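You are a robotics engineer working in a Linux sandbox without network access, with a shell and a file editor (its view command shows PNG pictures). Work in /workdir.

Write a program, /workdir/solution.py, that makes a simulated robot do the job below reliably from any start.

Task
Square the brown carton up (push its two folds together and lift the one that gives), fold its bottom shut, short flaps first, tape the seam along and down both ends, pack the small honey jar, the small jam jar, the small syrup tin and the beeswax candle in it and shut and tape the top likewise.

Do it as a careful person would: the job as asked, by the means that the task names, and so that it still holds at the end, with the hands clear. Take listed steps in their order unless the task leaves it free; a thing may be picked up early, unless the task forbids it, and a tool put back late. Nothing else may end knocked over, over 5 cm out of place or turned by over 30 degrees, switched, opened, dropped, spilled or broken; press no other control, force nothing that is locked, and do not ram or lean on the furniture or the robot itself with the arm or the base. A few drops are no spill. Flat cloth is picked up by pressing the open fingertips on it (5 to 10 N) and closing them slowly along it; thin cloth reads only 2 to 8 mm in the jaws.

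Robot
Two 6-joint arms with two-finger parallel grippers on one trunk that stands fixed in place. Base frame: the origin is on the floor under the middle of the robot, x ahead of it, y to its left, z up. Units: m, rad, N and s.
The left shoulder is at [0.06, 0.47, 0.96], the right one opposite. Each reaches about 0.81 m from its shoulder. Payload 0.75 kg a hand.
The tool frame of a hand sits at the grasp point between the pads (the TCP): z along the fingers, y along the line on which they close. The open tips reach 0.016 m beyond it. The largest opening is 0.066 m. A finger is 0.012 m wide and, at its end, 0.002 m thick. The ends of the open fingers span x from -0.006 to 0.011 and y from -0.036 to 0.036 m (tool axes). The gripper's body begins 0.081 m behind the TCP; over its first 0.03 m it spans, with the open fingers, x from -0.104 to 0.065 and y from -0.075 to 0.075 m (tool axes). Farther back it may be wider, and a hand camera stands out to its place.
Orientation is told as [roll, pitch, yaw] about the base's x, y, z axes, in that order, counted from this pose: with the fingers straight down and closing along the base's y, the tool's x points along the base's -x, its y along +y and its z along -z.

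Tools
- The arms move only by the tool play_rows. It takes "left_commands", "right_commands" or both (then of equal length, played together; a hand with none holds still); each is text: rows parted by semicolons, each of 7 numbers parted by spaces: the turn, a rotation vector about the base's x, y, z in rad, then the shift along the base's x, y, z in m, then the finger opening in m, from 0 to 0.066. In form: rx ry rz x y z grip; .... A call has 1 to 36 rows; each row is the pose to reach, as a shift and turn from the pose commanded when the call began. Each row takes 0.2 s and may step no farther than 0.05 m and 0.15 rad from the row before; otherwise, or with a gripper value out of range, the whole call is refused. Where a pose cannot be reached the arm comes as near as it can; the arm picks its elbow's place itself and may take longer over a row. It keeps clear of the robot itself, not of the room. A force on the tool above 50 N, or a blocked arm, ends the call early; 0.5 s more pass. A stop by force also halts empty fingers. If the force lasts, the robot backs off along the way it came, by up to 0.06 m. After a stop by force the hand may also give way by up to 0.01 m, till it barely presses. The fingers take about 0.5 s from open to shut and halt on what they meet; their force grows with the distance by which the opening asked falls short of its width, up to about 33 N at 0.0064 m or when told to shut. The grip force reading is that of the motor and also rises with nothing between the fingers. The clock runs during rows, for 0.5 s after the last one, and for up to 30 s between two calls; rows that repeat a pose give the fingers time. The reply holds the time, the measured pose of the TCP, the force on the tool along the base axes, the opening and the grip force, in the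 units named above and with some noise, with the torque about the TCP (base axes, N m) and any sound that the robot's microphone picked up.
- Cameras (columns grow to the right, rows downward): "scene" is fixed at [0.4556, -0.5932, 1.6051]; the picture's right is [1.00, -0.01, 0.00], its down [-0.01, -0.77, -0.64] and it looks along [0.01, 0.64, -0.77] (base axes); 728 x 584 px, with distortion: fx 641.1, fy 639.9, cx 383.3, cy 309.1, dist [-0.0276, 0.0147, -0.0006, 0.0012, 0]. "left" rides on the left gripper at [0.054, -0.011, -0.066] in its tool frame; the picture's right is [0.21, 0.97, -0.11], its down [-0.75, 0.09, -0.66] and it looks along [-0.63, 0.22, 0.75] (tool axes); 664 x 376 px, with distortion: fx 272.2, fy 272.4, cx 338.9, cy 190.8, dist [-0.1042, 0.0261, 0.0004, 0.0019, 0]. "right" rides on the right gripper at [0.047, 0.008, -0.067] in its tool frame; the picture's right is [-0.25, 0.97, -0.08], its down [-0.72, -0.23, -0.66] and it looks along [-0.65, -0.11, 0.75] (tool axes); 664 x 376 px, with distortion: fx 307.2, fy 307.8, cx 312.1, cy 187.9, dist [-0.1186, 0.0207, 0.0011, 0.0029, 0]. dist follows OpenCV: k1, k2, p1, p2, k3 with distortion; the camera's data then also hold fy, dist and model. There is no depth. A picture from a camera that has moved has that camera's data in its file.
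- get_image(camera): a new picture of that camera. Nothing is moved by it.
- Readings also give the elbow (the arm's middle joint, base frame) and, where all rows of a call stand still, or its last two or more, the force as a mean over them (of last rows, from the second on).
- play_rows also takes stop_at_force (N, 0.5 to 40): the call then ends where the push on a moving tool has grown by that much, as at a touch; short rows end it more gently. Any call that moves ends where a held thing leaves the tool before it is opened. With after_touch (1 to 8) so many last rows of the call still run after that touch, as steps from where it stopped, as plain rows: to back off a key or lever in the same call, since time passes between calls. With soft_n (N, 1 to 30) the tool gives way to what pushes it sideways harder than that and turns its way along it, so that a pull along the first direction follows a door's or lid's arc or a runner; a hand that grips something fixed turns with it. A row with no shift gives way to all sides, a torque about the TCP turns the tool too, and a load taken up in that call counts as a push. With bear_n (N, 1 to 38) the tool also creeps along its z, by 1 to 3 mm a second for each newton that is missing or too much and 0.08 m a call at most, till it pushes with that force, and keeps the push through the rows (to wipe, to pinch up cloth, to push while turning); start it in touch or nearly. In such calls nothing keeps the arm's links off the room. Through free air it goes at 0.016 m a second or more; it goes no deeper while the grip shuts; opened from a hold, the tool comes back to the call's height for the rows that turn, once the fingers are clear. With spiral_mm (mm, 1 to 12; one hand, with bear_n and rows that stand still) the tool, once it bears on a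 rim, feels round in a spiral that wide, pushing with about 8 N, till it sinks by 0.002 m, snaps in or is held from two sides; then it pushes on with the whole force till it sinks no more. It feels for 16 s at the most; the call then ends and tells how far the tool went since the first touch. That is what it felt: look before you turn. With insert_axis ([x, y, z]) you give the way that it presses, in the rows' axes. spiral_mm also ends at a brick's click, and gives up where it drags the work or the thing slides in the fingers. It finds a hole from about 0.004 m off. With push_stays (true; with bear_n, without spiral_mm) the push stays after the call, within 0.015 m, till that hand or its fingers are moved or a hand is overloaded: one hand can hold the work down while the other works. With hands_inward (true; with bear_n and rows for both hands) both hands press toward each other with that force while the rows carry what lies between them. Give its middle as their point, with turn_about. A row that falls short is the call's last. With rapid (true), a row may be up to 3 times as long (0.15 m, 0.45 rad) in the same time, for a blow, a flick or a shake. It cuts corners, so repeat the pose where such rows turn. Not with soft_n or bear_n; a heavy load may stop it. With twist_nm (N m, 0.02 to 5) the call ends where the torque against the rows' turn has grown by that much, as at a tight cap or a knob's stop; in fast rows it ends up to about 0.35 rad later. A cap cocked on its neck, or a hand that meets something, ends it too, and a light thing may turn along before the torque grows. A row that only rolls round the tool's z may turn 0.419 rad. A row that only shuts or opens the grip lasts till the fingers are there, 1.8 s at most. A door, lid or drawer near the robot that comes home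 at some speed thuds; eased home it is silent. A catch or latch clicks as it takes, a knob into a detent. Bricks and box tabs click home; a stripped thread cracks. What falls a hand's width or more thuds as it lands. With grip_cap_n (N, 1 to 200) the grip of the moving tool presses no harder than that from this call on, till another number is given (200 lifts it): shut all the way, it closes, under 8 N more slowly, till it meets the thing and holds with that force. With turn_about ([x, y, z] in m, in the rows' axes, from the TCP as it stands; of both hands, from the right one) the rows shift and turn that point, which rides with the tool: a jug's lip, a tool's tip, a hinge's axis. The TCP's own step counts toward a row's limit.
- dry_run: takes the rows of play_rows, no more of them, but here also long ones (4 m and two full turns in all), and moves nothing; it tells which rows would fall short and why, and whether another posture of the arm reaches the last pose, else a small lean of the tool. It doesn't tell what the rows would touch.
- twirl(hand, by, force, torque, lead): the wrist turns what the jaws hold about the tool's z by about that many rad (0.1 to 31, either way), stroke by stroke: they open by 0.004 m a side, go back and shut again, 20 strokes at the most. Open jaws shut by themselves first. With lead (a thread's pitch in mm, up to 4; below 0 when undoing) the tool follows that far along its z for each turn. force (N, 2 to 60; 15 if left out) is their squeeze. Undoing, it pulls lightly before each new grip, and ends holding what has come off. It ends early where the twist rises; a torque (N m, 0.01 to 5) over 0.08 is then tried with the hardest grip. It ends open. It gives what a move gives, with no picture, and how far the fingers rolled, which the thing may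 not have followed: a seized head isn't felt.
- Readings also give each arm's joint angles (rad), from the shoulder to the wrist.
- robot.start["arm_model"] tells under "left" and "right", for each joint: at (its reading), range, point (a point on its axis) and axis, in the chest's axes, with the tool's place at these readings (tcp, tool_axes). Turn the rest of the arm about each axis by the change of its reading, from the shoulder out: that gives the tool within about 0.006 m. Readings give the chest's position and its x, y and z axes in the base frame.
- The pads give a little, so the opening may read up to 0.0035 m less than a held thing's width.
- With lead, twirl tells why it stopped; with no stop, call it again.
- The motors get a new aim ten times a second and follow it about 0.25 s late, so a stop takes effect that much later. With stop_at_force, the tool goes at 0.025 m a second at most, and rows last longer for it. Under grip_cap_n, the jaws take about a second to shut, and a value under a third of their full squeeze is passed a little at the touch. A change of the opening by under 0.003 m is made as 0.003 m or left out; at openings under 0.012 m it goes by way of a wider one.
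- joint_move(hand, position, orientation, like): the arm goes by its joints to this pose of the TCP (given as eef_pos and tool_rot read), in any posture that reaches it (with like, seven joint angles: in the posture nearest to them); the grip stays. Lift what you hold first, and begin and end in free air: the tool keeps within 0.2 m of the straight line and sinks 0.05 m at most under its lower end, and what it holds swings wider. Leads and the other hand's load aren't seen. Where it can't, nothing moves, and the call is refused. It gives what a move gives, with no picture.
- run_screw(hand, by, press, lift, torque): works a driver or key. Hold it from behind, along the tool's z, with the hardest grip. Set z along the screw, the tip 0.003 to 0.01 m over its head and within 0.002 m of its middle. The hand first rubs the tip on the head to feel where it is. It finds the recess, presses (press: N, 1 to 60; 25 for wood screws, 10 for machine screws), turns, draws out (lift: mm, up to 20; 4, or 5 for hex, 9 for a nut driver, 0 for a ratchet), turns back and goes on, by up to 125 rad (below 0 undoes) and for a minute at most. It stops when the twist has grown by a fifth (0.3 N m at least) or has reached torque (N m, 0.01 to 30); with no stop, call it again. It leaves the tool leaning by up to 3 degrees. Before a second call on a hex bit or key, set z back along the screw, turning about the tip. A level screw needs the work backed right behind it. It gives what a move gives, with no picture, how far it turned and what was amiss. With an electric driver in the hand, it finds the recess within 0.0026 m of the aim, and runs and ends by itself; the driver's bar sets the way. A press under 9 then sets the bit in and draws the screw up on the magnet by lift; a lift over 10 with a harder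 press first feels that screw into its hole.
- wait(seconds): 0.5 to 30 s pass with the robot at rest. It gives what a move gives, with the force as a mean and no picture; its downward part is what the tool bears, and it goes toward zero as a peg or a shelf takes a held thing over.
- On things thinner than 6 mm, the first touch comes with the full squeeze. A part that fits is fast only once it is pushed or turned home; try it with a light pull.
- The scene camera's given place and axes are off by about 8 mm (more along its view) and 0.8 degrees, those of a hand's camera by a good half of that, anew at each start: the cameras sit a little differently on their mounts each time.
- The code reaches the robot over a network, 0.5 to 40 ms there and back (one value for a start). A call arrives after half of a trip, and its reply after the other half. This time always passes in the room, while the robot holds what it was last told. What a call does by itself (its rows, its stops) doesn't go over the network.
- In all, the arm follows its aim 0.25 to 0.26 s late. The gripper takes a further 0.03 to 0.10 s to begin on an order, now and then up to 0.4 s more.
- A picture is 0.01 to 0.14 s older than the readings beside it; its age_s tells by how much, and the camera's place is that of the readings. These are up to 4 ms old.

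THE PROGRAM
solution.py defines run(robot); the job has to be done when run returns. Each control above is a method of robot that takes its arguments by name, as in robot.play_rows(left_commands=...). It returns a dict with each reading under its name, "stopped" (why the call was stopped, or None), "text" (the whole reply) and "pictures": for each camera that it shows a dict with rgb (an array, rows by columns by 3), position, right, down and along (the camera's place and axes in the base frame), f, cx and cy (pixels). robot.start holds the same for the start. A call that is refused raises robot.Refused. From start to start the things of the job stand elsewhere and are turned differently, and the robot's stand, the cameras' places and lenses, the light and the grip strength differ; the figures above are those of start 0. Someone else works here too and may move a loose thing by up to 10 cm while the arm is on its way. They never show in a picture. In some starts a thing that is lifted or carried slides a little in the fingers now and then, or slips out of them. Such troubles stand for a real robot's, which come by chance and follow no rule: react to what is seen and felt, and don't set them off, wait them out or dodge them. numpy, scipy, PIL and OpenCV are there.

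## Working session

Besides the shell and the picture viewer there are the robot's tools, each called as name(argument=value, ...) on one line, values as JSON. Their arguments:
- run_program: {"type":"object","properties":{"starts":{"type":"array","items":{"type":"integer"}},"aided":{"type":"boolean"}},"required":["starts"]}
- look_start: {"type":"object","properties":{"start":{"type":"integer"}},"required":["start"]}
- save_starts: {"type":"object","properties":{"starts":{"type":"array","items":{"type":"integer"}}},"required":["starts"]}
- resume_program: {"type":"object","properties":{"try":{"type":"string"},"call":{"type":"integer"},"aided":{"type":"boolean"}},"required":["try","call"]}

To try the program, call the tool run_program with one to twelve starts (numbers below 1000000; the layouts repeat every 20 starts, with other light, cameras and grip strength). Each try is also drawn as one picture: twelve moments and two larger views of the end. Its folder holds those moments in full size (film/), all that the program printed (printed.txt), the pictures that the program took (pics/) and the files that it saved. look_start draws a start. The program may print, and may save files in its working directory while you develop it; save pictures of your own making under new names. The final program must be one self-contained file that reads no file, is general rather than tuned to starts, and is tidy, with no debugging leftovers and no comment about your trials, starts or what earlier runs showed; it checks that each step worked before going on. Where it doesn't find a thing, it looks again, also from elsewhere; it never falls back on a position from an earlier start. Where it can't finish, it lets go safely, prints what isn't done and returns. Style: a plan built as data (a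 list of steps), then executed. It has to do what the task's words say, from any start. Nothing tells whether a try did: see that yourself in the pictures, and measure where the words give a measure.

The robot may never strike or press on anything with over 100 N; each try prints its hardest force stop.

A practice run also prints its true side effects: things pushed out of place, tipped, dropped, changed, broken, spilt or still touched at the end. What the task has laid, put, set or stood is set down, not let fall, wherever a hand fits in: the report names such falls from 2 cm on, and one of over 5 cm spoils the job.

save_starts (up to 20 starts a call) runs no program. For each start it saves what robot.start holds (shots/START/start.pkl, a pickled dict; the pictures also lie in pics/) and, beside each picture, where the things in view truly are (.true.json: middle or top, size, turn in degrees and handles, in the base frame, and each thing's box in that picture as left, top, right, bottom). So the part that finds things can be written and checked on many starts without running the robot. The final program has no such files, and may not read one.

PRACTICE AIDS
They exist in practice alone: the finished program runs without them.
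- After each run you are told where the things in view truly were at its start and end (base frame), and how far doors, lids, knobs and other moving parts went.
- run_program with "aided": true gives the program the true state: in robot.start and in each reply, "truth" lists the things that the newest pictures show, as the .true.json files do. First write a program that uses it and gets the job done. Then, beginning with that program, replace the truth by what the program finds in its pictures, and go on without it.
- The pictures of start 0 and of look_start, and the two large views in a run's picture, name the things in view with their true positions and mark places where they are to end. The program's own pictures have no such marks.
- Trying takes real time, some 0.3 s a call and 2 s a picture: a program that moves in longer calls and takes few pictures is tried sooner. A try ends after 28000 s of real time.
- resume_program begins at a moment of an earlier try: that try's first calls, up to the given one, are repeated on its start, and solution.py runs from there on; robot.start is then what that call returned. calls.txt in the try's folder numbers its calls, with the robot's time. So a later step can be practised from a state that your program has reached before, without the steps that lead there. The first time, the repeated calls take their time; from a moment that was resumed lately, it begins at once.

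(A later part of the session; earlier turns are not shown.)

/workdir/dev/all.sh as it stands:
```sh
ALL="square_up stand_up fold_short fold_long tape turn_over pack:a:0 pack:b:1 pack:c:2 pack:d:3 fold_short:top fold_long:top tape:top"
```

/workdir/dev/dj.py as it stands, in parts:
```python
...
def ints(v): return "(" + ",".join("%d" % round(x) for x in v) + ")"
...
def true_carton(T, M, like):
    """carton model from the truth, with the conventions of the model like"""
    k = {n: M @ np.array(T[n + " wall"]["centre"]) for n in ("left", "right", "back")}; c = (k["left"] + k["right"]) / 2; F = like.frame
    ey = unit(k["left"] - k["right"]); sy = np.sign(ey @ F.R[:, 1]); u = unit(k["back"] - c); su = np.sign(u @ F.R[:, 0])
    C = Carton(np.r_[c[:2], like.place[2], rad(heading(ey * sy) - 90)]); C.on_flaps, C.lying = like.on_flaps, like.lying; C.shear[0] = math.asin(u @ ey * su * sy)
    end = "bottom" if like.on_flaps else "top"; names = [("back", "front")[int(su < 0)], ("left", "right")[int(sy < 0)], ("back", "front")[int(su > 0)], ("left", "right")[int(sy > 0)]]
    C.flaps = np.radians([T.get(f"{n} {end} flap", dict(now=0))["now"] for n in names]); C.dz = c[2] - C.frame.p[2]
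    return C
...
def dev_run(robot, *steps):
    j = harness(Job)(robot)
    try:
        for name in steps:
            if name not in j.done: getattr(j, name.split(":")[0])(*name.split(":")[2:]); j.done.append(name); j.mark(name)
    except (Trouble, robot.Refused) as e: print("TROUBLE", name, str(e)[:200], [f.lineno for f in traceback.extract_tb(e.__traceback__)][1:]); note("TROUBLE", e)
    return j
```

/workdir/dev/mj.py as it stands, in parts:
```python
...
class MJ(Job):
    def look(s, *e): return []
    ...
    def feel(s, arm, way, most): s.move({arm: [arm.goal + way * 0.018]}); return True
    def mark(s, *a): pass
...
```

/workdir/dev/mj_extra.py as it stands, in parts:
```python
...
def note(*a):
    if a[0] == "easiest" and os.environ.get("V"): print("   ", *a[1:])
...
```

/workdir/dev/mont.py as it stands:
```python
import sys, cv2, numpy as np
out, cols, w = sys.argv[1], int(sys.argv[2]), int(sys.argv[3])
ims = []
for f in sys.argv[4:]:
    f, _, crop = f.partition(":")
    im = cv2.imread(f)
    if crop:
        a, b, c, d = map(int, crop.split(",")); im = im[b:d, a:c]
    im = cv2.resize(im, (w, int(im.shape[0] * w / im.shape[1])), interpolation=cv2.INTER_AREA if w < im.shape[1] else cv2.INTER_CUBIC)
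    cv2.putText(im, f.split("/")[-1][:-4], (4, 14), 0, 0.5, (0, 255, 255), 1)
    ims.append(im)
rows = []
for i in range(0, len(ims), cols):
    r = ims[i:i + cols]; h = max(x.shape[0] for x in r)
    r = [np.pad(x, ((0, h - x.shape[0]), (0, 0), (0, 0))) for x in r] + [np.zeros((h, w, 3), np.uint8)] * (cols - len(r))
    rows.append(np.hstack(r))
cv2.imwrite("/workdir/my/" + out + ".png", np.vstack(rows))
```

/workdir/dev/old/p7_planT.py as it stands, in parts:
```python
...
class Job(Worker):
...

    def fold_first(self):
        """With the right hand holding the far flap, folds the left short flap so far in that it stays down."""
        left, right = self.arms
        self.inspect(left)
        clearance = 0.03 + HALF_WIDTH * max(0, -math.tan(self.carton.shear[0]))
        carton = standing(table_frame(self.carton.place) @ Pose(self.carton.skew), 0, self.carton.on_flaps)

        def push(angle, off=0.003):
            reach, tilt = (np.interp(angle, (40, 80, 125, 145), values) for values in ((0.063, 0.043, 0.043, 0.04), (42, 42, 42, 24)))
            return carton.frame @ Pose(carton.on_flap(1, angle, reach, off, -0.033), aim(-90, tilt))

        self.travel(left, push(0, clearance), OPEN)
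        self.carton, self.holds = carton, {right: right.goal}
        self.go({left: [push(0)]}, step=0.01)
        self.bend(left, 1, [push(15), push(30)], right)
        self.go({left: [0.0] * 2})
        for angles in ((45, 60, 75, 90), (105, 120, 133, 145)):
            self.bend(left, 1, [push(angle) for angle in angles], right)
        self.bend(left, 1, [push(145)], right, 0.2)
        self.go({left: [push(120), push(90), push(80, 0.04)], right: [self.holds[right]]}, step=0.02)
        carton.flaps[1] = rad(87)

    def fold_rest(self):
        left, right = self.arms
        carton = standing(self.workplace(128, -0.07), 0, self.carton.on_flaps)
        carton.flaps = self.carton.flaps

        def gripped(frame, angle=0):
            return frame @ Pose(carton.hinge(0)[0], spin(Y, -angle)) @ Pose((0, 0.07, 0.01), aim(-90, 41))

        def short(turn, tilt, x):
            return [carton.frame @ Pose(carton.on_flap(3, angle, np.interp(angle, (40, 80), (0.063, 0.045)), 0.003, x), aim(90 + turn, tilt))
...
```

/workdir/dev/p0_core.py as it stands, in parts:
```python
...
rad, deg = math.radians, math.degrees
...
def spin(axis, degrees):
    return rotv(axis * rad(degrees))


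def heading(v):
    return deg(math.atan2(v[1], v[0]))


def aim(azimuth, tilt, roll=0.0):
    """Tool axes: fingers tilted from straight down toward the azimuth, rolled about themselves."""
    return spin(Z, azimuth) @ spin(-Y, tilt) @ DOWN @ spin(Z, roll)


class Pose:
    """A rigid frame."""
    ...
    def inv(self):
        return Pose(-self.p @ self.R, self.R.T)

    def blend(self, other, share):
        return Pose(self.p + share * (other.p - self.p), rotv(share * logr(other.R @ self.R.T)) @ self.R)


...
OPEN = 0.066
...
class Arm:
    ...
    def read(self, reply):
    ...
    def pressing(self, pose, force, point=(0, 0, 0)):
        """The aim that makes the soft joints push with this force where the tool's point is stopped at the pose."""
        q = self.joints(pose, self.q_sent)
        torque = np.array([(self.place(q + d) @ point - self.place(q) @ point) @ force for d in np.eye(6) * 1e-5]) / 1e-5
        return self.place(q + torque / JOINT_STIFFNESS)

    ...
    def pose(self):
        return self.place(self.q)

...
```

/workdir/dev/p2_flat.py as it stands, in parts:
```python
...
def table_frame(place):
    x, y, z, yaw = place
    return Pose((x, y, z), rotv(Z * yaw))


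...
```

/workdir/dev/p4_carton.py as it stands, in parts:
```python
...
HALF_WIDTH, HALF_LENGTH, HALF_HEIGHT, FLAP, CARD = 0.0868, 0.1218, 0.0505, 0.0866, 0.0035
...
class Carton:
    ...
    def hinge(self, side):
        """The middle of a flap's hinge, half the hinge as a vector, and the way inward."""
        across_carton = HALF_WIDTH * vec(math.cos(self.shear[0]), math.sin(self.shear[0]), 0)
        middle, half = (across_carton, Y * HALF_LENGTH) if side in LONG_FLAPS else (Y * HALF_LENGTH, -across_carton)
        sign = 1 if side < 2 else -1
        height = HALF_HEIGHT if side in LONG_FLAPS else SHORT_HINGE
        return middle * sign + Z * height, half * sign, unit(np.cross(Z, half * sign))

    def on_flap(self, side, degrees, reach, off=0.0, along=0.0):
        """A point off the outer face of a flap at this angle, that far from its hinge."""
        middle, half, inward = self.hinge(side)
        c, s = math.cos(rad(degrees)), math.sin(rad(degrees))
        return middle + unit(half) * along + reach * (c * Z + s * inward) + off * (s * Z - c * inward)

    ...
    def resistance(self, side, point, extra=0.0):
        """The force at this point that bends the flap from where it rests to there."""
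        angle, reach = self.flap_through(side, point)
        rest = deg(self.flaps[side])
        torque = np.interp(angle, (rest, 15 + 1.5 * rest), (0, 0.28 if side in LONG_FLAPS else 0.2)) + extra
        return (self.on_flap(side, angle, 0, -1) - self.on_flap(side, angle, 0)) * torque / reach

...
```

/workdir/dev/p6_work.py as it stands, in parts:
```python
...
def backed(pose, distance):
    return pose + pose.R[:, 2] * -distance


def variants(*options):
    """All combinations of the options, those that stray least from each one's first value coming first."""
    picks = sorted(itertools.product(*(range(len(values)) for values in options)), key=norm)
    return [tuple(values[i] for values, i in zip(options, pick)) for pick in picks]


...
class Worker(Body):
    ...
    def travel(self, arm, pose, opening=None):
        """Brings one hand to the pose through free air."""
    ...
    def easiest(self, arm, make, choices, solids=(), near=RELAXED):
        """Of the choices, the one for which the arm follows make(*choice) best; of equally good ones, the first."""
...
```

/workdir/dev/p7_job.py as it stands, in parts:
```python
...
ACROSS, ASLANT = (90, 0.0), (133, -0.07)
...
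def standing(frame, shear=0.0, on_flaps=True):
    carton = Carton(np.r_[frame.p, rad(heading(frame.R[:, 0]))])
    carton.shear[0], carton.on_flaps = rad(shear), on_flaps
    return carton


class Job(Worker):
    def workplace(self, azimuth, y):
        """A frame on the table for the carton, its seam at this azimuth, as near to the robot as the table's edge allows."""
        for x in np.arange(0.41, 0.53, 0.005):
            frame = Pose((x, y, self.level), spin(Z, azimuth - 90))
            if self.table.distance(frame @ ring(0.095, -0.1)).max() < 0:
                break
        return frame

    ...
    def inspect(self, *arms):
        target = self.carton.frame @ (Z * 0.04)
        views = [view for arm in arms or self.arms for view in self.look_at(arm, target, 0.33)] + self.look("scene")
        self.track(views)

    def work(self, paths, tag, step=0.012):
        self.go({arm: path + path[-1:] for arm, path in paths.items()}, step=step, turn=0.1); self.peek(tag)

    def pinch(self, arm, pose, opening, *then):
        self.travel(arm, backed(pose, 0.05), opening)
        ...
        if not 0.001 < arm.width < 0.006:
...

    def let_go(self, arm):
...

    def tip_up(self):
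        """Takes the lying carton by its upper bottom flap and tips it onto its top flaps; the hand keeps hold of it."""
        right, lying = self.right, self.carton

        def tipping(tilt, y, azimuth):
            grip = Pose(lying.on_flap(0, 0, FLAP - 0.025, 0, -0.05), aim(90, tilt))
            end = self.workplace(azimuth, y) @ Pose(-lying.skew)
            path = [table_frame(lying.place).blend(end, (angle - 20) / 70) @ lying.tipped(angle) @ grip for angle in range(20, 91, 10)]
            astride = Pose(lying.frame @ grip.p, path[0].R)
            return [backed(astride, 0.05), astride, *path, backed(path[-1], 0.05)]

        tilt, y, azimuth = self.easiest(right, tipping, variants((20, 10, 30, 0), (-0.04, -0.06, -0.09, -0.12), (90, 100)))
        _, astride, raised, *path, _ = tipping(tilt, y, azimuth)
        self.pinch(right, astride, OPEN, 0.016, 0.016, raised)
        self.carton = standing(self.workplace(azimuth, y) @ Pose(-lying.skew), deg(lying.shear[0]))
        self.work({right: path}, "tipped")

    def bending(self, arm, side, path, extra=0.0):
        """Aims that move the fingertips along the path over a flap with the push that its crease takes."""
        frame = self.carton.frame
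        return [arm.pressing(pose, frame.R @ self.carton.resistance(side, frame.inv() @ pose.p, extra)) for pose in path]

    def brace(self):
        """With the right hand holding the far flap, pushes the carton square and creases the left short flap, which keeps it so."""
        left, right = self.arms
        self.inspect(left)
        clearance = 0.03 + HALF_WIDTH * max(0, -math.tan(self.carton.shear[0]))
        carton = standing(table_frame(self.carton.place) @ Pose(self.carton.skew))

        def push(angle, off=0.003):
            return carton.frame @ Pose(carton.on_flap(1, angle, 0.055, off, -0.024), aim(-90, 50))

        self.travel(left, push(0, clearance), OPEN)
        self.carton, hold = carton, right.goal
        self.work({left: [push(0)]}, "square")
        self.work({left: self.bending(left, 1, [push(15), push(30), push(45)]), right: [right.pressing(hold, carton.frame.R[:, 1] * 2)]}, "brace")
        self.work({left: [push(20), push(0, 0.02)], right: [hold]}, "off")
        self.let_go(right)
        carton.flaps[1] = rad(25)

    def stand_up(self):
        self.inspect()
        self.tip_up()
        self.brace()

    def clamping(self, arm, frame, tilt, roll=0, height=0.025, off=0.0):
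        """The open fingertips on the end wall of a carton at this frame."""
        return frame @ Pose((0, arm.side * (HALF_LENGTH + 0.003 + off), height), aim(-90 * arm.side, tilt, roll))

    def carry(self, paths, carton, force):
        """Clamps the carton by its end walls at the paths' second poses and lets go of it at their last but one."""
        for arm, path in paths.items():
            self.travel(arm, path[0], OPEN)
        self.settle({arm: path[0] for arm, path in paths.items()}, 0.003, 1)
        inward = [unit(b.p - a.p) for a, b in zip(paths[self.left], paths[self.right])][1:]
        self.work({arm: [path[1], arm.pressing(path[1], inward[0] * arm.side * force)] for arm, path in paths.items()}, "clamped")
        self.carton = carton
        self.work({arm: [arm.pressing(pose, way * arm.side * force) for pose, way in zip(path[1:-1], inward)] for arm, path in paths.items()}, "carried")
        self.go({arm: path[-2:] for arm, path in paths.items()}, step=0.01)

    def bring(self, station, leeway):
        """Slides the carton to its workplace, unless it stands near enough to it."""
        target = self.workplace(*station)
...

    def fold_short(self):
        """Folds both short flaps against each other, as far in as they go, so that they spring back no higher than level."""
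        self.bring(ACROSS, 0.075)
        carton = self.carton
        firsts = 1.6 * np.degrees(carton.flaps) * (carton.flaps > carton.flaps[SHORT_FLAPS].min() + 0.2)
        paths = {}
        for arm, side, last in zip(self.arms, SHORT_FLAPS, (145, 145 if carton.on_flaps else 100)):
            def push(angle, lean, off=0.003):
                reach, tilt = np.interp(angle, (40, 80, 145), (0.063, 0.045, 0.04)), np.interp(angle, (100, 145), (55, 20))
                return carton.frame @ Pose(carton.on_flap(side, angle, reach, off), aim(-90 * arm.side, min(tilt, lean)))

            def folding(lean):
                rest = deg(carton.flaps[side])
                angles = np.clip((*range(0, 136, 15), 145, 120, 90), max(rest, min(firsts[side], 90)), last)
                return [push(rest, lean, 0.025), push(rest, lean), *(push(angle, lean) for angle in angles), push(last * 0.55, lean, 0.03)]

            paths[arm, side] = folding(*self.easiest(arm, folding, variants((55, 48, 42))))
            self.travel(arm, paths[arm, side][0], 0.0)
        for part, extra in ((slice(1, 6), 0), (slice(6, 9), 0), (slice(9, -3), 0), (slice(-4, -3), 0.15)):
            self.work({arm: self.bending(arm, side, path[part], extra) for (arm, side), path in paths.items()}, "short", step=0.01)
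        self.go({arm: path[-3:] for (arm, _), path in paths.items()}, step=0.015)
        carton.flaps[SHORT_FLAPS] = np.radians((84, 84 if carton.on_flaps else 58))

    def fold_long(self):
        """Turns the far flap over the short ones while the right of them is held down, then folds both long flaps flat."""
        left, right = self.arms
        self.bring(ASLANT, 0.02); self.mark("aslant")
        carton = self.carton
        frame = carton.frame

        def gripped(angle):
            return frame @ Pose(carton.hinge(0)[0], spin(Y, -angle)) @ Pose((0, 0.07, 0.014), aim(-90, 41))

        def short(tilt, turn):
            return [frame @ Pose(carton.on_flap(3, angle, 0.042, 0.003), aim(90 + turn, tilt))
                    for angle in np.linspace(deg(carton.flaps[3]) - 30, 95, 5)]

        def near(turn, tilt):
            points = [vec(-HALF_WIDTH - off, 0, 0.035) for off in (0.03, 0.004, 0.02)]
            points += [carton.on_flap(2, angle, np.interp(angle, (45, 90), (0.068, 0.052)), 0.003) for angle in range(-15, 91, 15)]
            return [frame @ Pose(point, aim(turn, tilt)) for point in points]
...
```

run_program(starts=[28,24,27], aided=true)

```text
start 28: the program ran to its end; ended at 209 s after 132 calls; force stops 1, the hardest at 50 N; side effects: gift carton left bottom is still touched; gift carton front bottom is still touched; gift carton right bottom is still touched; picture: runs/069_start28/film.png
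truly, at the start (base frame, m): brown carton middle [0.453, 0.036, 0.733], turned -101.0 degrees; small honey jar middle [0.371, -0.323, 0.765], turned -25.0 degrees; brown carton inside top [0.41, 0.044, 0.82], turned -101.0 degrees; small jam jar middle [0.614, 0.294, 0.762], turned -13.0 degrees; small syrup tin middle [0.603, 0.22, 0.767], turned 33.0 degrees; beeswax candle middle [0.602, -0.31, 0.76], turned -23.0 degrees; brown carton back bottom flap middle [0.329, -0.114, 0.743], turned to 0.0 degrees (shut 90.0, open 0.0); brown carton back wall middle [0.422, -0.131, 0.743], turned to 178.0 degrees (shut 90.0, open 0.0); brown carton left bottom flap middle [0.372, 0.087, 0.74], turned to 0.0 degrees (shut 90.0, open 0.0); brown carton back top flap middle [0.514, -0.149, 0.743], turned to 0.0 degrees (shut 90.0, open 0.0); brown carton front bottom flap middle [0.361, 0.053, 0.733], turned to 0.0 degrees (shut 90.0, open 0.0); brown carton left wall middle [0.46, 0.07, 0.74], turned to 2.0 degrees (shut 90.0, open 0.0); brown carton front top flap middle [0.546, 0.018, 0.733], turned to 0.0 degrees (shut 90.0, open 0.0); brown carton left top flap middle [0.548, 0.053, 0.74], turned to 0.0 degrees (shut 90.0, open 0.0); red tape gun middle [0.451, -0.45, 0.76], turned 31.0 degrees
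truly, at the end (base frame, m): brown carton middle [0.383, -0.037, 0.869], turned -65.0 degrees; small honey jar middle [0.335, -0.375, 0.765], turned -25.0 degrees; small jam jar middle [0.614, 0.294, 0.762], turned -13.0 degrees; small syrup tin middle [0.588, 0.377, 0.767], turned 31.0 degrees; brown carton left bottom flap middle [0.419, 0.043, 0.94], turned to 55.0 degrees (shut 90.0, open 0.0); brown carton right bottom flap middle [0.521, -0.127, 0.958], turned to 20.3 degrees (shut 90.0, open 0.0); brown carton left wall middle [0.418, 0.078, 0.868], turned to 66.7 degrees (shut 90.0, open 0.0); brown carton front bottom flap middle [0.357, -0.048, 0.952], turned to -41.7 degrees (shut 90.0, open 0.0); brown carton right wall middle [0.521, -0.143, 0.871], turned to 66.7 degrees (shut 90.0, open 0.0); brown carton back bottom flap middle [0.561, -0.025, 0.963], turned to -6.5 degrees (shut 90.0, open 0.0); brown carton back wall middle [0.556, -0.029, 0.869], turned to 113.3 degrees (shut 90.0, open 0.0); brown carton left top flap middle [0.418, 0.077, 0.778], turned to -1.4 degrees (shut 90.0, open 0.0); brown carton right top flap middle [0.521, -0.145, 0.781], turned to -1.4 degrees (shut 90.0, open 0.0); brown carton front top flap middle [0.382, -0.038, 0.775], turned to -1.4 degrees (shut 90.0, open 0.0); brown carton back top flap middle [0.554, -0.031, 0.775], turned to 3.2 degrees (shut 90.0, open 0.0); carton leaflet middle [0.779, -0.021, 0.864], turned -104.0 degrees
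truly, parts that move: brown carton back bottom flap turns from 90 (shut) to 0 (open) degrees: 0 at the start, -7.1 to 1 on the way, -6.5 at the end; brown carton back wall turns from 90 (shut) to 0 (open) degrees: 178 at the start, 83.9 to 178 on the way, 113.3 at the end; brown carton left bottom flap turns from 90 (shut) to 0 (open) degrees: 0 at the start, 0 to 60.7 on the way, 55 at the end; brown carton back top flap turns from 90 (shut) to 0 (open) degrees: 0 at the start, -0.1 to 3.2 on the way, 3.2 at the end; brown carton front bottom flap turns from 90 (shut) to 0 (open) degrees: 0 at the start, -42.7 to 0 on the way, -41.7 at the end; brown carton left wall turns from 90 (shut) to 0 (open) degrees: 2 at the start, 2 to 96.1 on the way, 66.7 at the end; brown carton front top flap turns from 90 (shut) to 0 (open) degrees: 0 at the start, -5.2 to 2.3 on the way, -1.4 at the end; brown carton left top flap turns from 90 (shut) to 0 (open) degrees: 0 at the start, -1.4 to 0 on the way, -1.4 at the end
TROUBLE fold_short the move was stopped (stopped in row 2 (left hand): the force on the tool passed its limit at 50 N (the readings are from after the stop); the commanded pose is now the measured one) [1512, 1053]

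start 24: the program ran to its end; ended at 230 s after 151 calls; force stops 0; side effects: none; picture: runs/069_start24/film.png
truly, at the start (base frame, m): brown carton middle [0.47, 0.139, 0.745], turned -92.0 degrees; small honey jar middle [0.519, -0.234, 0.778], turned -9.0 degrees; brown carton inside top [0.426, 0.141, 0.832], turned -92.0 degrees; small jam jar middle [0.287, 0.295, 0.775], turned -81.0 degrees; small syrup tin middle [0.471, 0.381, 0.779], turned 126.0 degrees; beeswax candle middle [0.35, -0.257, 0.773], turned 48.0 degrees; brown carton back bottom flap middle [0.37, -0.027, 0.755], turned to 0.0 degrees (shut 90.0, open 0.0); brown carton left bottom flap middle [0.382, 0.178, 0.752], turned to 0.0 degrees (shut 90.0, open 0.0); brown carton back wall middle [0.464, -0.031, 0.755], turned to 178.0 degrees (shut 90.0, open 0.0); brown carton front bottom flap middle [0.376, 0.143, 0.745], turned to 0.0 degrees (shut 90.0, open 0.0); brown carton left wall middle [0.472, 0.174, 0.752], turned to 2.0 degrees (shut 90.0, open 0.0); brown carton back top flap middle [0.557, -0.034, 0.755], turned to 0.0 degrees (shut 90.0, open 0.0); brown carton left top flap middle [0.561, 0.171, 0.752], turned to 0.0 degrees (shut 90.0, open 0.0); brown carton front top flap middle [0.564, 0.136, 0.745], turned to 0.0 degrees (shut 90.0, open 0.0)
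truly, at the end (base frame, m): brown carton middle [0.366, -0.053, 0.88], turned -29.0 degrees; small honey jar middle [0.586, -0.294, 0.778], turned -9.0 degrees; brown carton inside top [0.408, 0.022, 0.925], turned -29.0 degrees; small jam jar middle [0.287, 0.295, 0.775], turned -81.0 degrees; small syrup tin middle [0.395, 0.438, 0.779], turned 130.0 degrees; beeswax candle middle [0.343, -0.32, 0.773], turned 48.0 degrees; brown carton left bottom flap middle [0.345, 0.025, 0.97], turned to 8.1 degrees (shut 90.0, open 0.0); brown carton front bottom flap middle [0.365, -0.056, 0.974], turned to -4.3 degrees (shut 90.0, open 0.0); brown carton left wall middle [0.344, 0.031, 0.88], turned to 44.2 degrees (shut 90.0, open 0.0); brown carton back bottom flap middle [0.532, -0.005, 0.974], turned to -0.8 degrees (shut 90.0, open 0.0); brown carton right bottom flap middle [0.554, -0.088, 0.97], turned to 1.3 degrees (shut 90.0, open 0.0); brown carton left top flap middle [0.343, 0.031, 0.79], turned to -0.7 degrees (shut 90.0, open 0.0); brown carton front top flap middle [0.366, -0.054, 0.786], turned to -0.6 degrees (shut 90.0, open 0.0); brown carton back wall middle [0.532, -0.005, 0.88], turned to 135.8 degrees (shut 90.0, open 0.0); brown carton right wall middle [0.555, -0.089, 0.88], turned to 44.2 degrees (shut 90.0, open 0.0); brown carton back top flap middle [0.532, -0.006, 0.786], turned to 0.7 degrees (shut 90.0, open 0.0)
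truly, parts that move: brown carton back bottom flap turns from 90 (shut) to 0 (open) degrees: 0 at the start, -4.7 to 0 on the way, -0.8 at the end; brown carton left bottom flap turns from 90 (shut) to 0 (open) degrees: 0 at the start, 0 to 39.5 on the way, 8.1 at the end; brown carton back wall turns from 90 (shut) to 0 (open) degrees: 178 at the start, 83.8 to 178 on the way, 135.8 at the end; brown carton front bottom flap turns from 90 (shut) to 0 (open) degrees: 0 at the start, -7.8 to 0 on the way, -4.3 at the end; brown carton left wall turns from 90 (shut) to 0 (open) degrees: 2 at the start, 2 to 96.2 on the way, 44.2 at the end; brown carton back top flap turns from 90 (shut) to 0 (open) degrees: 0 at the start, 0 to 0.7 on the way, 0.7 at the end; brown carton left top flap turns from 90 (shut) to 0 (open) degrees: 0 at the start, -0.7 to 0 on the way, -0.7 at the end; brown carton front top flap turns from 90 (shut) to 0 (open) degrees: 0 at the start, -0.7 to 2.3 on the way, -0.6 at the end
TROUBLE fold_long the right hand finds no way to do it [1518, 1488, 1165]

start 27: the program ran to its end; ended at 207 s after 136 calls; force stops 0; side effects: none; picture: runs/069_start27/film.png
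truly, at the start (base frame, m): small honey jar middle [0.351, 0.247, 0.775], turned -174.0 degrees; brown carton inside top [0.392, 0.017, 0.829], turned -102.0 degrees; small jam jar middle [0.483, 0.26, 0.772], turned 170.0 degrees; small syrup tin middle [0.303, -0.389, 0.776], turned 125.0 degrees; beeswax candle middle [0.565, -0.293, 0.77], turned 32.0 degrees; brown carton left bottom flap middle [0.354, 0.061, 0.75], turned to 0.0 degrees (shut 90.0, open 0.0); brown carton front bottom flap middle [0.343, 0.027, 0.743], turned to 0.0 degrees (shut 90.0, open 0.0); brown carton left wall middle [0.442, 0.042, 0.75], turned to 2.0 degrees (shut 90.0, open 0.0); brown carton back bottom flap middle [0.308, -0.139, 0.752], turned to 0.0 degrees (shut 90.0, open 0.0); brown carton right bottom flap middle [0.305, -0.174, 0.746], turned to -0.0 degrees (shut 90.0, open 0.0); brown carton left top flap middle [0.53, 0.024, 0.75], turned to 0.0 degrees (shut 90.0, open 0.0); brown carton back wall middle [0.4, -0.158, 0.752], turned to 178.0 degrees (shut 90.0, open 0.0); brown carton front top flap middle [0.527, -0.011, 0.743], turned to 0.0 degrees (shut 90.0, open 0.0); brown carton right wall middle [0.393, -0.193, 0.746], turned to 2.0 degrees (shut 90.0, open 0.0); brown carton back top flap middle [0.492, -0.178, 0.752], turned to 0.0 degrees (shut 90.0, open 0.0); brown carton right top flap middle [0.481, -0.211, 0.746], turned to -0.0 degrees (shut 90.0, open 0.0)
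truly, at the end (base frame, m): brown carton middle [0.365, -0.024, 0.877], turned -47.0 degrees; small honey jar middle [0.298, 0.271, 0.775], turned -174.0 degrees; brown carton inside top [0.429, 0.035, 0.922], turned -47.0 degrees; small jam jar middle [0.415, 0.287, 0.772], turned 170.0 degrees; small syrup tin middle [0.303, -0.389, 0.776], turned 125.0 degrees; beeswax candle middle [0.565, -0.293, 0.77], turned 32.0 degrees; brown carton left bottom flap middle [0.369, 0.08, 0.966], turned to 16.7 degrees (shut 90.0, open 0.0); brown carton front bottom flap middle [0.362, -0.027, 0.971], turned to -5.7 degrees (shut 90.0, open 0.0); brown carton left wall middle [0.365, 0.092, 0.877], turned to 63.8 degrees (shut 90.0, open 0.0); brown carton right bottom flap middle [0.531, -0.087, 0.967], turned to -0.0 degrees (shut 90.0, open 0.0); brown carton back bottom flap middle [0.53, 0.028, 0.971], turned to 1.2 degrees (shut 90.0, open 0.0); brown carton left top flap middle [0.365, 0.092, 0.787], turned to -1.2 degrees (shut 90.0, open 0.0); brown carton right wall middle [0.531, -0.087, 0.877], turned to 63.8 degrees (shut 90.0, open 0.0); brown carton back wall middle [0.53, 0.029, 0.877], turned to 116.2 degrees (shut 90.0, open 0.0); brown carton front top flap middle [0.366, -0.023, 0.784], turned to 1.2 degrees (shut 90.0, open 0.0); brown carton right top flap middle [0.531, -0.086, 0.787], turned to 0.5 degrees (shut 90.0, open 0.0)
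truly, parts that move: brown carton left bottom flap turns from 90 (shut) to 0 (open) degrees: 0 at the start, -0.1 to 38.2 on the way, 16.7 at the end; brown carton front bottom flap turns from 90 (shut) to 0 (open) degrees: 0 at the start, -9.6 to 0.3 on the way, -5.7 at the end; brown carton left wall turns from 90 (shut) to 0 (open) degrees: 2 at the start, 2 to 96.5 on the way, 63.8 at the end; brown carton back bottom flap turns from 90 (shut) to 0 (open) degrees: 0 at the start, -3.8 to 1.2 on the way, 1.2 at the end; brown carton right bottom flap turns from 90 (shut) to 0 (open) degrees: -0 at the start, -0 to -0 on the way, -0 at the end; brown carton left top flap turns from 90 (shut) to 0 (open) degrees: 0 at the start, -2.7 to 0 on the way, -1.2 at the end; brown carton back wall turns from 90 (shut) to 0 (open) degrees: 178 at the start, 83.5 to 178 on the way, 116.2 at the end; brown carton front top flap turns from 90 (shut) to 0 (open) degrees: 0 at the start, 0 to 9.6 on the way, 1.2 at the end
TROUBLE fold_short the right hand finds no way to do it [1494, 1488, 1165]
```

```bash
cd /workdir; dev/nt 69 - | grep -E "^(==|feel|put|span)" ; dev/nt 69 square_up | grep -v easiest | head -70
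```

```text
== 069_start24
feel [-2.8 -3.7 -2.2 -2.  -2.   0.8] (-1,0,4)
put honey jar (1,-3,1)
feel [-1.4 -1.2 -0.9 -1.3 -1.9 -0.1  2.7] (-1,2,12)
put syrup tin (1,1,0)
feel [-0.6 -0.6 -0.7 -0.8 -0.2  0.6  3.6] (-1,-4,16)
put candle (0,-1,1)
span 0.4097 given 0.0087
== 069_start27
feel [-0.  -0.6 -0.5 -1.  -1.1 -0.7  1.9] (-1,0,10)
put honey jar (3,0,0)
feel [-1.2 -1.3 -1.9 -2.1 -1.8 -0.5  2.5] (-1,1,10)
put jam jar (0,0,-1)
span 0.4088 given 0.0083
== 069_start28
feel [-1.2 -0.5 -1.  -1.6 -1.1 -0.2  3.1] (2,-1,19)
put honey jar (0,0,0)
feel [-4.7 -4.  -4.2 -3.7 -3.8 -3.7 -0.4] (-2,0,6)
put syrup tin (0,1,0)
span 0.4108 given 0.0081
== 069_start24
MARK square_up call 118 t=169.1
guess (-4,-111,0) yaw-1 sh-24/-51 fl(0,0,0,0)/(0,0,0,0) dz-1
pinch 0.0026 R(130,-117,86) e(-3,0,0) F(-5,3,0) kb=-5 ft=2 lw=45
tipped L(-139,208,94) e(0,0,0) F(7,-6,2) R(53,-117,116) e(-2,0,3) F(-13,-7,-3) lw=48
    (9,8,0) yaw1 sh-51/-41
guess (9,8,0) yaw1 sh-51/-41 fl(0,0,0,0)/(-1,0,0,0) dz1
square L(25,127,102) e(1,2,0) F(-8,8,-1) R(84,-53,115) e(-2,-1,3) F(-14,-9,-3) lb=4 lw=85
    (2,-3,0) yaw-2 sh0/-5
brace L(28,87,89) e(7,4,5) F(-9,11,3) R(87,-53,115) e(3,-4,1) F(-12,-12,-2) lb=40 lw=89
    (0,3,0) yaw-2 sh0/-1
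off L(23,142,99) e(-1,1,-3) F(10,-5,-1) R(87,-53,115) e(1,0,3) F(-4,-3,3) fb=-2 lb=16 lw=76
    (-3,-16,0) yaw-2 sh0/-14
MARK stand_up call 134 t=201.7
guess (-3,-16,0) yaw-2 sh0/-14 fl(0,25,0,0)/(-1,16,-2,0) dz-1
short L(-11,82,88) e(2,1,0) F(-6,7,0) R(11,-82,92) e(2,0,4) F(-6,-7,2) fb=-8 lb=12 lw=44
    (-15,18,0) yaw-40 sh-14/-45
short L(-13,82,39) e(0,0,-1) F(0,-1,4) R(10,-84,39) e(2,-2,-2) F(3,0,4) fb=-6 lb=9 lw=39
    (-7,12,0) yaw-45 sh-14/-50
short L(-3,107,8) e(0,0,-1) F(-8,9,-1) R(6,-106,8) e(0,-1,-1) F(-9,-8,-1) fb=-5 lb=8 lw=41
    (-8,12,0) yaw-45 sh-14/-47
short L(-1,115,2) e(0,1,-2) F(0,0,3) R(5,-112,2) e(0,0,-2) F(0,1,2) fb=-5 lb=8 lw=41
    (-8,12,0) yaw-45 sh-14/-47
MARK fold_short call 146 t=223.8
guess (-15,37,0) yaw-60 sh-14/-44 fl(-1,84,-2,84)/(-1,8,-4,1) dz-1
TROUBLE the right hand finds no way to do it
== 069_start27
MARK square_up call 104 t=150.3
guess (2,19,0) yaw-0 sh-24/-28 fl(0,0,0,0)/(0,0,0,0) dz-1
pinch 0.0024 R(151,-90,79) e(-2,1,0) F(0,3,1) lw=62
tipped L(-135,130,94) e(1,1,-1) F(6,-8,1) R(93,-104,157) e(16,-14,45) F(-10,-13,16) kb=-4 ft=9 lw=76
    (-80,21,0) yaw8 sh-28/-14
guess (-80,21,0) yaw8 sh-28/-14 fl(0,0,0,0)/(-4,0,0,0) dz17
square L(31,135,101) e(7,10,-1) F(-15,10,-1) R(30,-49,156) e(18,-13,44) F(-7,-17,15) kb=-3 ft=9 lb=8 lw=76
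    (-3,-20,0) yaw0 sh0/-14
brace L(40,111,98) e(19,29,16) F(-12,23,10) R(37,-53,153) e(27,-21,40) F(1,-20,17) fb=-10 ft=10 lb=38 lt=-2 lw=75
    (-8,-16,0) yaw0 sh0/-14
off L(23,142,97) e(-1,0,-5) F(17,-6,0) R(35,-51,154) e(24,-15,41) F(16,3,30) fb=-2 ft=10 lb=17 lt=-3 lw=76
    (-7,-17,0) yaw-0 sh0/-14
MARK stand_up call 120 t=182.4
guess (-66,-9,0) yaw-4 sh0/-15 fl(0,25,0,0)/(1,17,-3,0) dz-2
clamped L(-4,112,32) e(3,2,1) F(-4,4,2) R(-4,-116,30) e(1,-3,-1) F(-9,-6,0) fb=-6 lb=17 lw=63
    (10,-2,0) yaw-26 sh-15/-26
carried L(-4,117,26) e(-1,0,-4) F(10,-4,-3) R(-3,-118,27) e(0,-1,-3) F(10,5,-2) fb=-6 lb=17 lw=63
    (-22,22,0) yaw-43 sh0/-25
guess (-23,22,0) yaw-42 sh0/-25 fl(1,17,-3,0)/(1,17,-6,0) dz-2
TROUBLE the right hand finds no way to do it
== 069_start28
MARK square_up call 104 t=157.0
guess (0,15,0) yaw-1 sh-24/-24 fl(0,0,0,0)/(0,0,0,0) dz0
pinch 0.0026 R(153,-86,78) e(-1,0,0) F(-1,-1,1) lw=65
tipped L(-116,156,94) e(0,0,0) F(6,-7,1) R(82,-87,116) e(2,-1,4) F(-14,-10,-3) ft=2 lw=52
    (-17,-13,0) yaw2 sh-24/-37
guess (-17,-13,0) yaw2 sh-24/-36 fl(0,0,0,0)/(1,0,0,0) dz3
square L(25,127,100) e(1,2,-2) F(-10,8,-1) R(85,-46,115) e(3,-2,3) F(-13,-11,-5) ft=2 lb=3 lw=88
    (1,1,0) yaw-2 sh0/-2
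brace L(30,90,89) e(9,6,6) F(-9,13,4) R(87,-47,113) e(8,-7,0) F(-13,-17,-4) kb=-2 ft=2 lb=40 lw=89
    (0,3,0) yaw-2 sh0/-0
off L(23,141,99) e(-1,0,-2) F(11,-7,0) R(87,-47,113) e(5,-3,1) F(8,3,8) ft=2 lb=17 lw=87
    (0,1,0) yaw-3 sh0/-2
MARK stand_up call 120 t=188.5
guess (0,3,0) yaw-3 sh0/-3 fl(0,25,0,0)/(-1,17,0,0) dz-1
short L(1,82,99) e(6,2,11) F(-9,13,7) R(6,-85,93) e(6,-5,4) F(-7,-11,5) kb=-2 fb=-16 lb=33 lw=60 rb=8
    (-47,20,0) yaw-24 sh-3/-28
short L(4,72,87) e(8,-8,47) F(5,-6,27) R(13,-82,71) e(12,-1,30) F(4,-5,25) fb=-33 ft=-5 lb=52 lw=59 rb=6
    (-52,19,0) yaw-24 sh-3/-29
short L(6,82,75) e(6,-24,67) F(-9,3,29) R(9,-85,59) e(8,20,50) F(-11,-3,28) kb=-7 fb=-42 ft=-3 lb=60 lw=66 rb=21
    (-55,10,0) yaw-24 sh-3/-23
short L(7,83,73) e(5,-29,71) F(5,-15,41) R(9,-85,59) e(8,27,55) F(5,13,42) kb=-7 fb=-43 ft=-3 lb=61 lw=67 rb=22
    (-55,10,0) yaw-24 sh-3/-22
```

```bash
cd /workdir/dev
cat > ed.py <<'E'
def sub(f, a, b):
    s = open("/workdir/dev/" + f).read(); assert s.count(a) == 1, (f, a[:60], s.count(a)); open("/workdir/dev/" + f, "w").write(s.replace(a, b))
def span(f, a, b, new):
    s = open("/workdir/dev/" + f).read(); i = s.index(a); j = s.index(b, i) if b else len(s); open("/workdir/dev/" + f, "w").write(s[:i] + new + s[j:])
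E
python3 - <<'E'
from ed import *
span("p7_job.py", "    def tip_up", "    def bending", '''    def stand_up(self):
        """Takes the lying carton by its upper bottom flap and tips it onto its top flaps; the hand keeps hold of it."""
        right, lying = self.right, self.carton
        self.inspect()
        foot = lying.hinge(2)[0] - Z * (2 * HALF_HEIGHT + FLAP)

        def tipping(tilt, y, azimuth):
            grip = Pose(lying.on_flap(0, 0, FLAP - 0.028, 0, -0.04) - foot, aim(90, tilt))
            start = Pose(lying.frame @ foot, table_frame(lying.place).R)
            end = self.workplace(azimuth, y) @ Pose(foot * (1, 1, 0) - lying.skew)
            path = [start.blend(end, share) @ Pose(Z * lift, spin(Y, angle - 90)) @ grip for angle, share, lift in
                    ((20, 0, 0), (35, 0.2, 0.02), (50, 0.55, 0.02), (65, 0.9, 0.015), (75, 1.05, 0.008), (83, 1.03, 0.002), (90, 1, 0))]
            astride = Pose(lying.frame @ (grip.p + foot), path[0].R)
            return [backed(astride, 0.05), astride, *path, backed(path[-1], 0.05)]

        tilt, y, azimuth = self.easiest(right, tipping, variants((20, 10, 30, 0), (-0.04, -0.06, -0.09, -0.12), (100, 90)))
        _, astride, raised, *path, _ = tipping(tilt, y, azimuth)
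        self.pinch(right, astride, OPEN, 0.016, 0.016, raised)
        self.carton = standing(self.workplace(azimuth, y) @ Pose(-lying.skew), deg(lying.shear[0]))
        self.work({right: path}, "tipped")

''')
span("p7_job.py", "    def brace", "    def clamping", "")
span("p7_job.py", "    def fold_short", "    def fold_long", '''    def fold_first(self):
        """With the right hand holding the far flap, pushes the carton square and folds the left short flap so far in that it stays down."""
        left, right = self.arms
        if not 0.001 < right.width < 0.006:
            self.bring(ACROSS, 0.09)

            def gripped(tilt, along):
                return [self.carton.frame @ Pose(self.carton.on_flap(0, 0, FLAP - 0.028, 0, along), aim(90, tilt))]

            self.pinch(right, *gripped(*self.easiest(right, gripped, variants((20, 30, 40), (-0.05, -0.08)))), 0.05)
        self.inspect(left)
        clearance = 0.03 + HALF_WIDTH * abs(math.tan(self.carton.shear[0]))
        carton, hold = standing(table_frame(self.carton.place) @ Pose(self.carton.skew), 0, self.carton.on_flaps), right.goal

        def push(angle, off=0.003):
            reach, tilt, x = (np.interp(angle, (30, 75, 110, 145), values)
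                              for values in ((0.058, 0.044, 0.044, 0.038), (52, 52, 48, 21), (0.02, 0.014, 0.01, 0.004)))
            return carton.frame @ Pose(carton.on_flap(1, angle, reach, off, -x), aim(-90, tilt))

        self.travel(left, push(0, clearance), OPEN)
        self.carton = carton
        self.work({left: [push(0)]}, "square")
        for angles, opening, extra in (((15, 30), OPEN, 0), ((45, 60, 75, 90), 0.056, 0), ((105, 120, 133, 145), 0.05, 0), ((145,), 0.05, 0.15)):
            path = [push(angle) for angle in angles]
            pulls = [carton.frame.R @ carton.resistance(1, carton.frame.inv() @ pose.p) * (-0.7, -0.7, 0) for pose in path]
            self.work({left: [(pose, opening) for pose in self.bending(left, 1, path, extra)],
                       right: [right.pressing(hold, pull) for pull in pulls]}, "first", 0.01)
        self.work({left: [push(120), push(90), push(80, 0.04)], right: [hold]}, "off", 0.02)
        carton.flaps[1] = rad(84)

''')
sub("p7_job.py", '''        self.bring(ASLANT, 0.02); self.mark("aslant")
        carton = self.carton
        frame = carton.frame

        def gripped(angle):
            return frame @ Pose(carton.hinge(0)[0], spin(Y, -angle)) @ Pose((0, 0.07, 0.014), aim(-90, 41))
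''', '''        if 0.001 < right.width < 0.006:
            self.let_go(right)
        self.bring(ASLANT, 0.02); self.mark("aslant")
        carton = self.carton
        frame = carton.frame

        def gripped(angle):
            return frame @ Pose(carton.hinge(0)[0], spin(Y, -angle)) @ Pose((0, 0.07, 0.014), aim(-90, 41))
''')
E
echo 'ALL="square_up stand_up fold_first fold_long tape turn_over pack:a:0 pack:b:1 pack:c:2 pack:d:3 fold_first:top fold_long:top tape:top"' > all.sh; ./m2 "square_up stand_up fold_first fold_long tape turn_over fold_first:top fold_long:top tape:top"; ./mkd survey square_up stand_up fold_first fold_long tape turn_over
```

```text
0 fold_long the right hand finds no free way ['fold_long:222', 'bring:172', 'inspect:112', 'look_at:84', 'travel:70'] hon(40,28)(43,42) jam(42,-26)(44,-33) can(57,-24)(55,-34)
11 tape the right arm does not reach [ 0.337 -0.539  0.798] (joints [-0.24  0.13  2.35 -0.    0.66  3.07]) ['tape:343', 'return_gun:287', 'travel:73', 'go:60'] hon(37,-36)(32,-40) can(44,16)(56,24) tap(39,-53)
12 fold_long the right hand finds no way to do it ['fold_long:222', 'bring:183', 'easiest:173'] hon(60,18)(62,23) syr(47,-34)(43,-40)
ok:  1:541s/8s 2:518s/7s 3:542s/7s 4:555s/8s 5:512s/6s 6:525s/7s 7:515s/7s 8:544s/7s 9:515s/7s 10:514s/6s 13:510s/6s 14:517s/6s 15:523s/7s 16:528s/7s 17:527s/7s 18:511s/5s 19:542s/7s
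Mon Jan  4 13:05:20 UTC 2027
```

resume_program(try="069_start27", call=104, aided=true)

```text
start 27: the program ran to its end; ended at 211 s after 34 calls; force stops 0; side effects: none; picture: runs/070_start27/film.png
truly, at the start (base frame, m): small honey jar middle [0.351, 0.247, 0.775], turned -174.0 degrees; brown carton inside top [0.392, 0.017, 0.829], turned -102.0 degrees; small jam jar middle [0.483, 0.26, 0.772], turned 170.0 degrees; small syrup tin middle [0.303, -0.389, 0.776], turned 125.0 degrees; beeswax candle middle [0.565, -0.293, 0.77], turned 32.0 degrees; brown carton left bottom flap middle [0.354, 0.061, 0.75], turned to 0.0 degrees (shut 90.0, open 0.0); brown carton front bottom flap middle [0.343, 0.027, 0.743], turned to 0.0 degrees (shut 90.0, open 0.0); brown carton left wall middle [0.442, 0.042, 0.75], turned to 2.0 degrees (shut 90.0, open 0.0); brown carton back bottom flap middle [0.308, -0.139, 0.752], turned to 0.0 degrees (shut 90.0, open 0.0); brown carton right bottom flap middle [0.305, -0.174, 0.746], turned to -0.0 degrees (shut 90.0, open 0.0); brown carton left top flap middle [0.53, 0.024, 0.75], turned to 0.0 degrees (shut 90.0, open 0.0); brown carton back wall middle [0.4, -0.158, 0.752], turned to 178.0 degrees (shut 90.0, open 0.0); brown carton front top flap middle [0.527, -0.011, 0.743], turned to 0.0 degrees (shut 90.0, open 0.0); brown carton right wall middle [0.393, -0.193, 0.746], turned to 2.0 degrees (shut 90.0, open 0.0); brown carton back top flap middle [0.492, -0.178, 0.752], turned to 0.0 degrees (shut 90.0, open 0.0); brown carton right top flap middle [0.481, -0.211, 0.746], turned to -0.0 degrees (shut 90.0, open 0.0)
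truly, at the end (base frame, m): brown carton middle [0.401, -0.085, 0.877], turned -46.0 degrees; small honey jar middle [0.298, 0.271, 0.775], turned -174.0 degrees; brown carton inside top [0.464, -0.025, 0.922], turned -46.0 degrees; small jam jar middle [0.415, 0.287, 0.772], turned 170.0 degrees; small syrup tin middle [0.303, -0.389, 0.776], turned 125.0 degrees; beeswax candle middle [0.565, -0.293, 0.77], turned 32.0 degrees; brown carton left bottom flap middle [0.41, 0.029, 0.926], turned to 87.6 degrees (shut 90.0, open 0.0); brown carton front bottom flap middle [0.402, -0.085, 0.971], turned to 0.3 degrees (shut 90.0, open 0.0); brown carton left wall middle [0.382, 0.061, 0.877], turned to 87.7 degrees (shut 90.0, open 0.0); brown carton back bottom flap middle [0.531, 0.031, 0.971], turned to 0.4 degrees (shut 90.0, open 0.0); brown carton right bottom flap middle [0.551, -0.115, 0.967], turned to 0.0 degrees (shut 90.0, open 0.0); brown carton back wall middle [0.531, 0.031, 0.877], turned to 92.3 degrees (shut 90.0, open 0.0); brown carton left top flap middle [0.382, 0.061, 0.787], turned to 0.0 degrees (shut 90.0, open 0.0); brown carton front top flap middle [0.402, -0.084, 0.784], turned to 1.0 degrees (shut 90.0, open 0.0); brown carton right wall middle [0.551, -0.115, 0.877], turned to 87.7 degrees (shut 90.0, open 0.0); brown carton back top flap middle [0.531, 0.031, 0.784], turned to -0.9 degrees (shut 90.0, open 0.0)
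truly, parts that move: brown carton left bottom flap turns from 90 (shut) to 0 (open) degrees: 0 at the start, -0.1 to 138.3 on the way, 87.6 at the end; brown carton front bottom flap turns from 90 (shut) to 0 (open) degrees: 0 at the start, 0 to 0.3 on the way, 0.3 at the end; brown carton left wall turns from 90 (shut) to 0 (open) degrees: 2 at the start, 2 to 96.5 on the way, 87.7 at the end; brown carton back bottom flap turns from 90 (shut) to 0 (open) degrees: 0 at the start, -1.2 to 0.5 on the way, 0.4 at the end; brown carton right bottom flap turns from 90 (shut) to 0 (open) degrees: -0 at the start, -0 to -0 on the way, 0 at the end; brown carton left top flap turns from 90 (shut) to 0 (open) degrees: 0 at the start, 0 to 0 on the way, 0 at the end; brown carton back wall turns from 90 (shut) to 0 (open) degrees: 178 at the start, 83.5 to 178 on the way, 92.3 at the end; brown carton front top flap turns from 90 (shut) to 0 (open) degrees: 0 at the start, 0 to 3.1 on the way, 1 at the end
resumed 069_start27 square_up 0.0004
TROUBLE fold_long the right hand finds no way to do it [1508, 1469, 1165]
```

```bash
cd /workdir; dev/nt 70 - | grep -v easiest | sed -e ':a;N;$!ba;s/\n    (/ | (/g' | head -110
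```

```text
== 070_start27
guess (2,19,0) yaw-0 sh-24/-28 fl(0,0,0,0)/(0,0,0,0) dz-1
pinch 0.0024 R(150,-80,41) e(-2,1,-1) F(0,1,-1) lw=65
tipped L(-135,149,93) e(2,0,-1) F(5,-8,1) R(78,-83,107) e(1,-2,-3) F(-14,-10,-5) lw=74 | (6,18,0) yaw-0 sh-28/-15
MARK stand_up call 8 t=170.3
guess (6,18,0) yaw-0 sh-28/-15 fl(0,0,0,0)/(0,1,0,0) dz0
square L(23,126,104) e(3,1,-1) F(-9,7,0) R(87,-41,107) e(1,-2,-2) F(-13,-9,-5) ft=2 lb=4 lw=87 | (1,-4,0) yaw-0 sh0/-3
first L(24,97,98) e(6,4,2) F(-7,12,0) R(89,-40,107) e(5,-5,-3) F(-5,-7,-2) ft=2 lb=29 lw=90 | (0,0,0) yaw-1 sh0/1
first L(12,78,49) e(1,-3,9) F(-6,7,6) R(88,-40,106) e(2,-1,-3) F(8,4,8) lb=97 lw=88 | (2,1,0) yaw-2 sh0/-1
first L(11,95,26) e(4,-12,17) F(-2,0,2) R(84,-39,107) e(-6,7,-1) F(7,9,12) kt=-3 lb=138 lw=86 | (3,-10,0) yaw2 sh0/-3
first L(11,98,24) e(3,-17,21) F(11,-17,13) R(81,-37,106) e(-8,9,-2) F(6,10,9) kt=-6 ft=3 lb=138 lw=86 | (5,-13,0) yaw3 sh0/-3
off L(14,86,92) e(1,0,-2) F(0,-1,-7) R(85,-37,106) e(-2,3,-3) F(-14,-10,-5) lb=96 lw=88 | (2,-8,0) yaw0 sh0/-3
MARK fold_first call 18 t=186.0
guess (1,-8,0) yaw0 sh0/-3 fl(0,84,0,0)/(0,96,0,0) dz-2
clamped L(5,127,28) e(9,12,-2) F(-8,19,0) R(3,-128,26) e(5,-11,-4) F(-7,-16,0) lb=88 lw=88 | (1,1,0) yaw-2 sh-3/-2
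carried L(-2,122,27) e(-2,4,-4) F(5,20,1) R(-1,-132,26) e(-3,-22,-4) F(-17,-4,-1) lb=88 lw=88 | (-63,7,0) yaw-0 sh0/-2
guess (-64,5,0) yaw-0 sh0/-2 fl(0,96,0,0)/(0,88,0,0) dz-2
TROUBLE the right hand finds no way to do it
```

```bash
cd /workdir; ls runs/070_start27/film | tr '\n' ' '; tail -14 runs/070_start27/calls.txt | tr '\n' ';'; python3 dev/mont.py a 3 520 $(ls runs/070_start27/film/* | tail -3 | sed 's/$/:150,0,800,500/')
```

```text
00_0s.png 01_13s.png 02_38s.png 03_56s.png 04_95s.png 05_108s.png 06_128s.png 07_144s.png 08_165s.png 09_182s.png 10_205s.png 11_211s.png 125 190.5 s get_image;126 192.9 s play_rows;127 192.9 s get_image;128 192.9 s get_image;129 195.6 s play_rows;130 198.3 s play_rows;131 199.9 s play_rows;132 203.1 s play_rows;133 204.6 s play_rows;134 206.4 s play_rows;135 206.5 s get_image;136 211.3 s play_rows;137 211.3 s get_image;138 211.4 s get_image;
```

View /workdir/my/a.png

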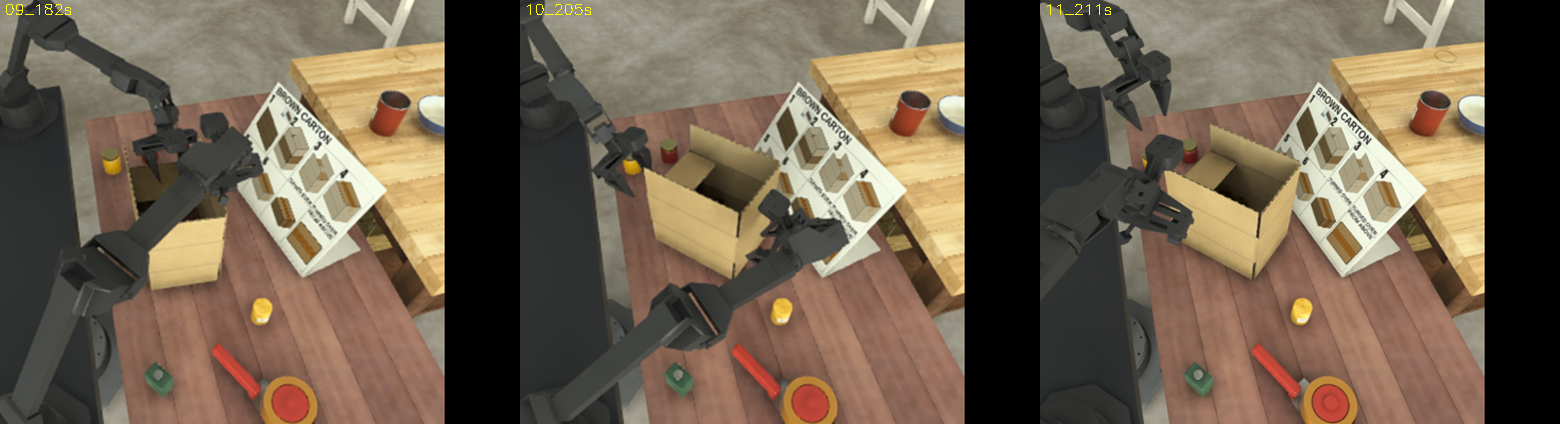

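```bash
cd /workdir/dev; cat > x.py <<'E'
def run(robot):
    def work(s, paths, tag, step=0.012):
        if tag != "carried": return old(s, paths, tag, step)
        for i in range(len(paths[s.left])): old(s, {a: p[i:i + 1] for a, p in paths.items()}, tag); D = true_carton(s.robot.T, s.M, s.carton).frame; note("   tips", *[ints(D.inv() @ a.pose.p * 1000) + "%.1f" % heading(D.R.T @ a.pose.R[:, 1]) for a in s.arms]); s.look(*s.arms)
    old, Job.work = Job.work, work
    dev_run(robot, "fold_long", "tape", "turn_over")
E
./mkx x.py
```

```text
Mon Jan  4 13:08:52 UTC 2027
```

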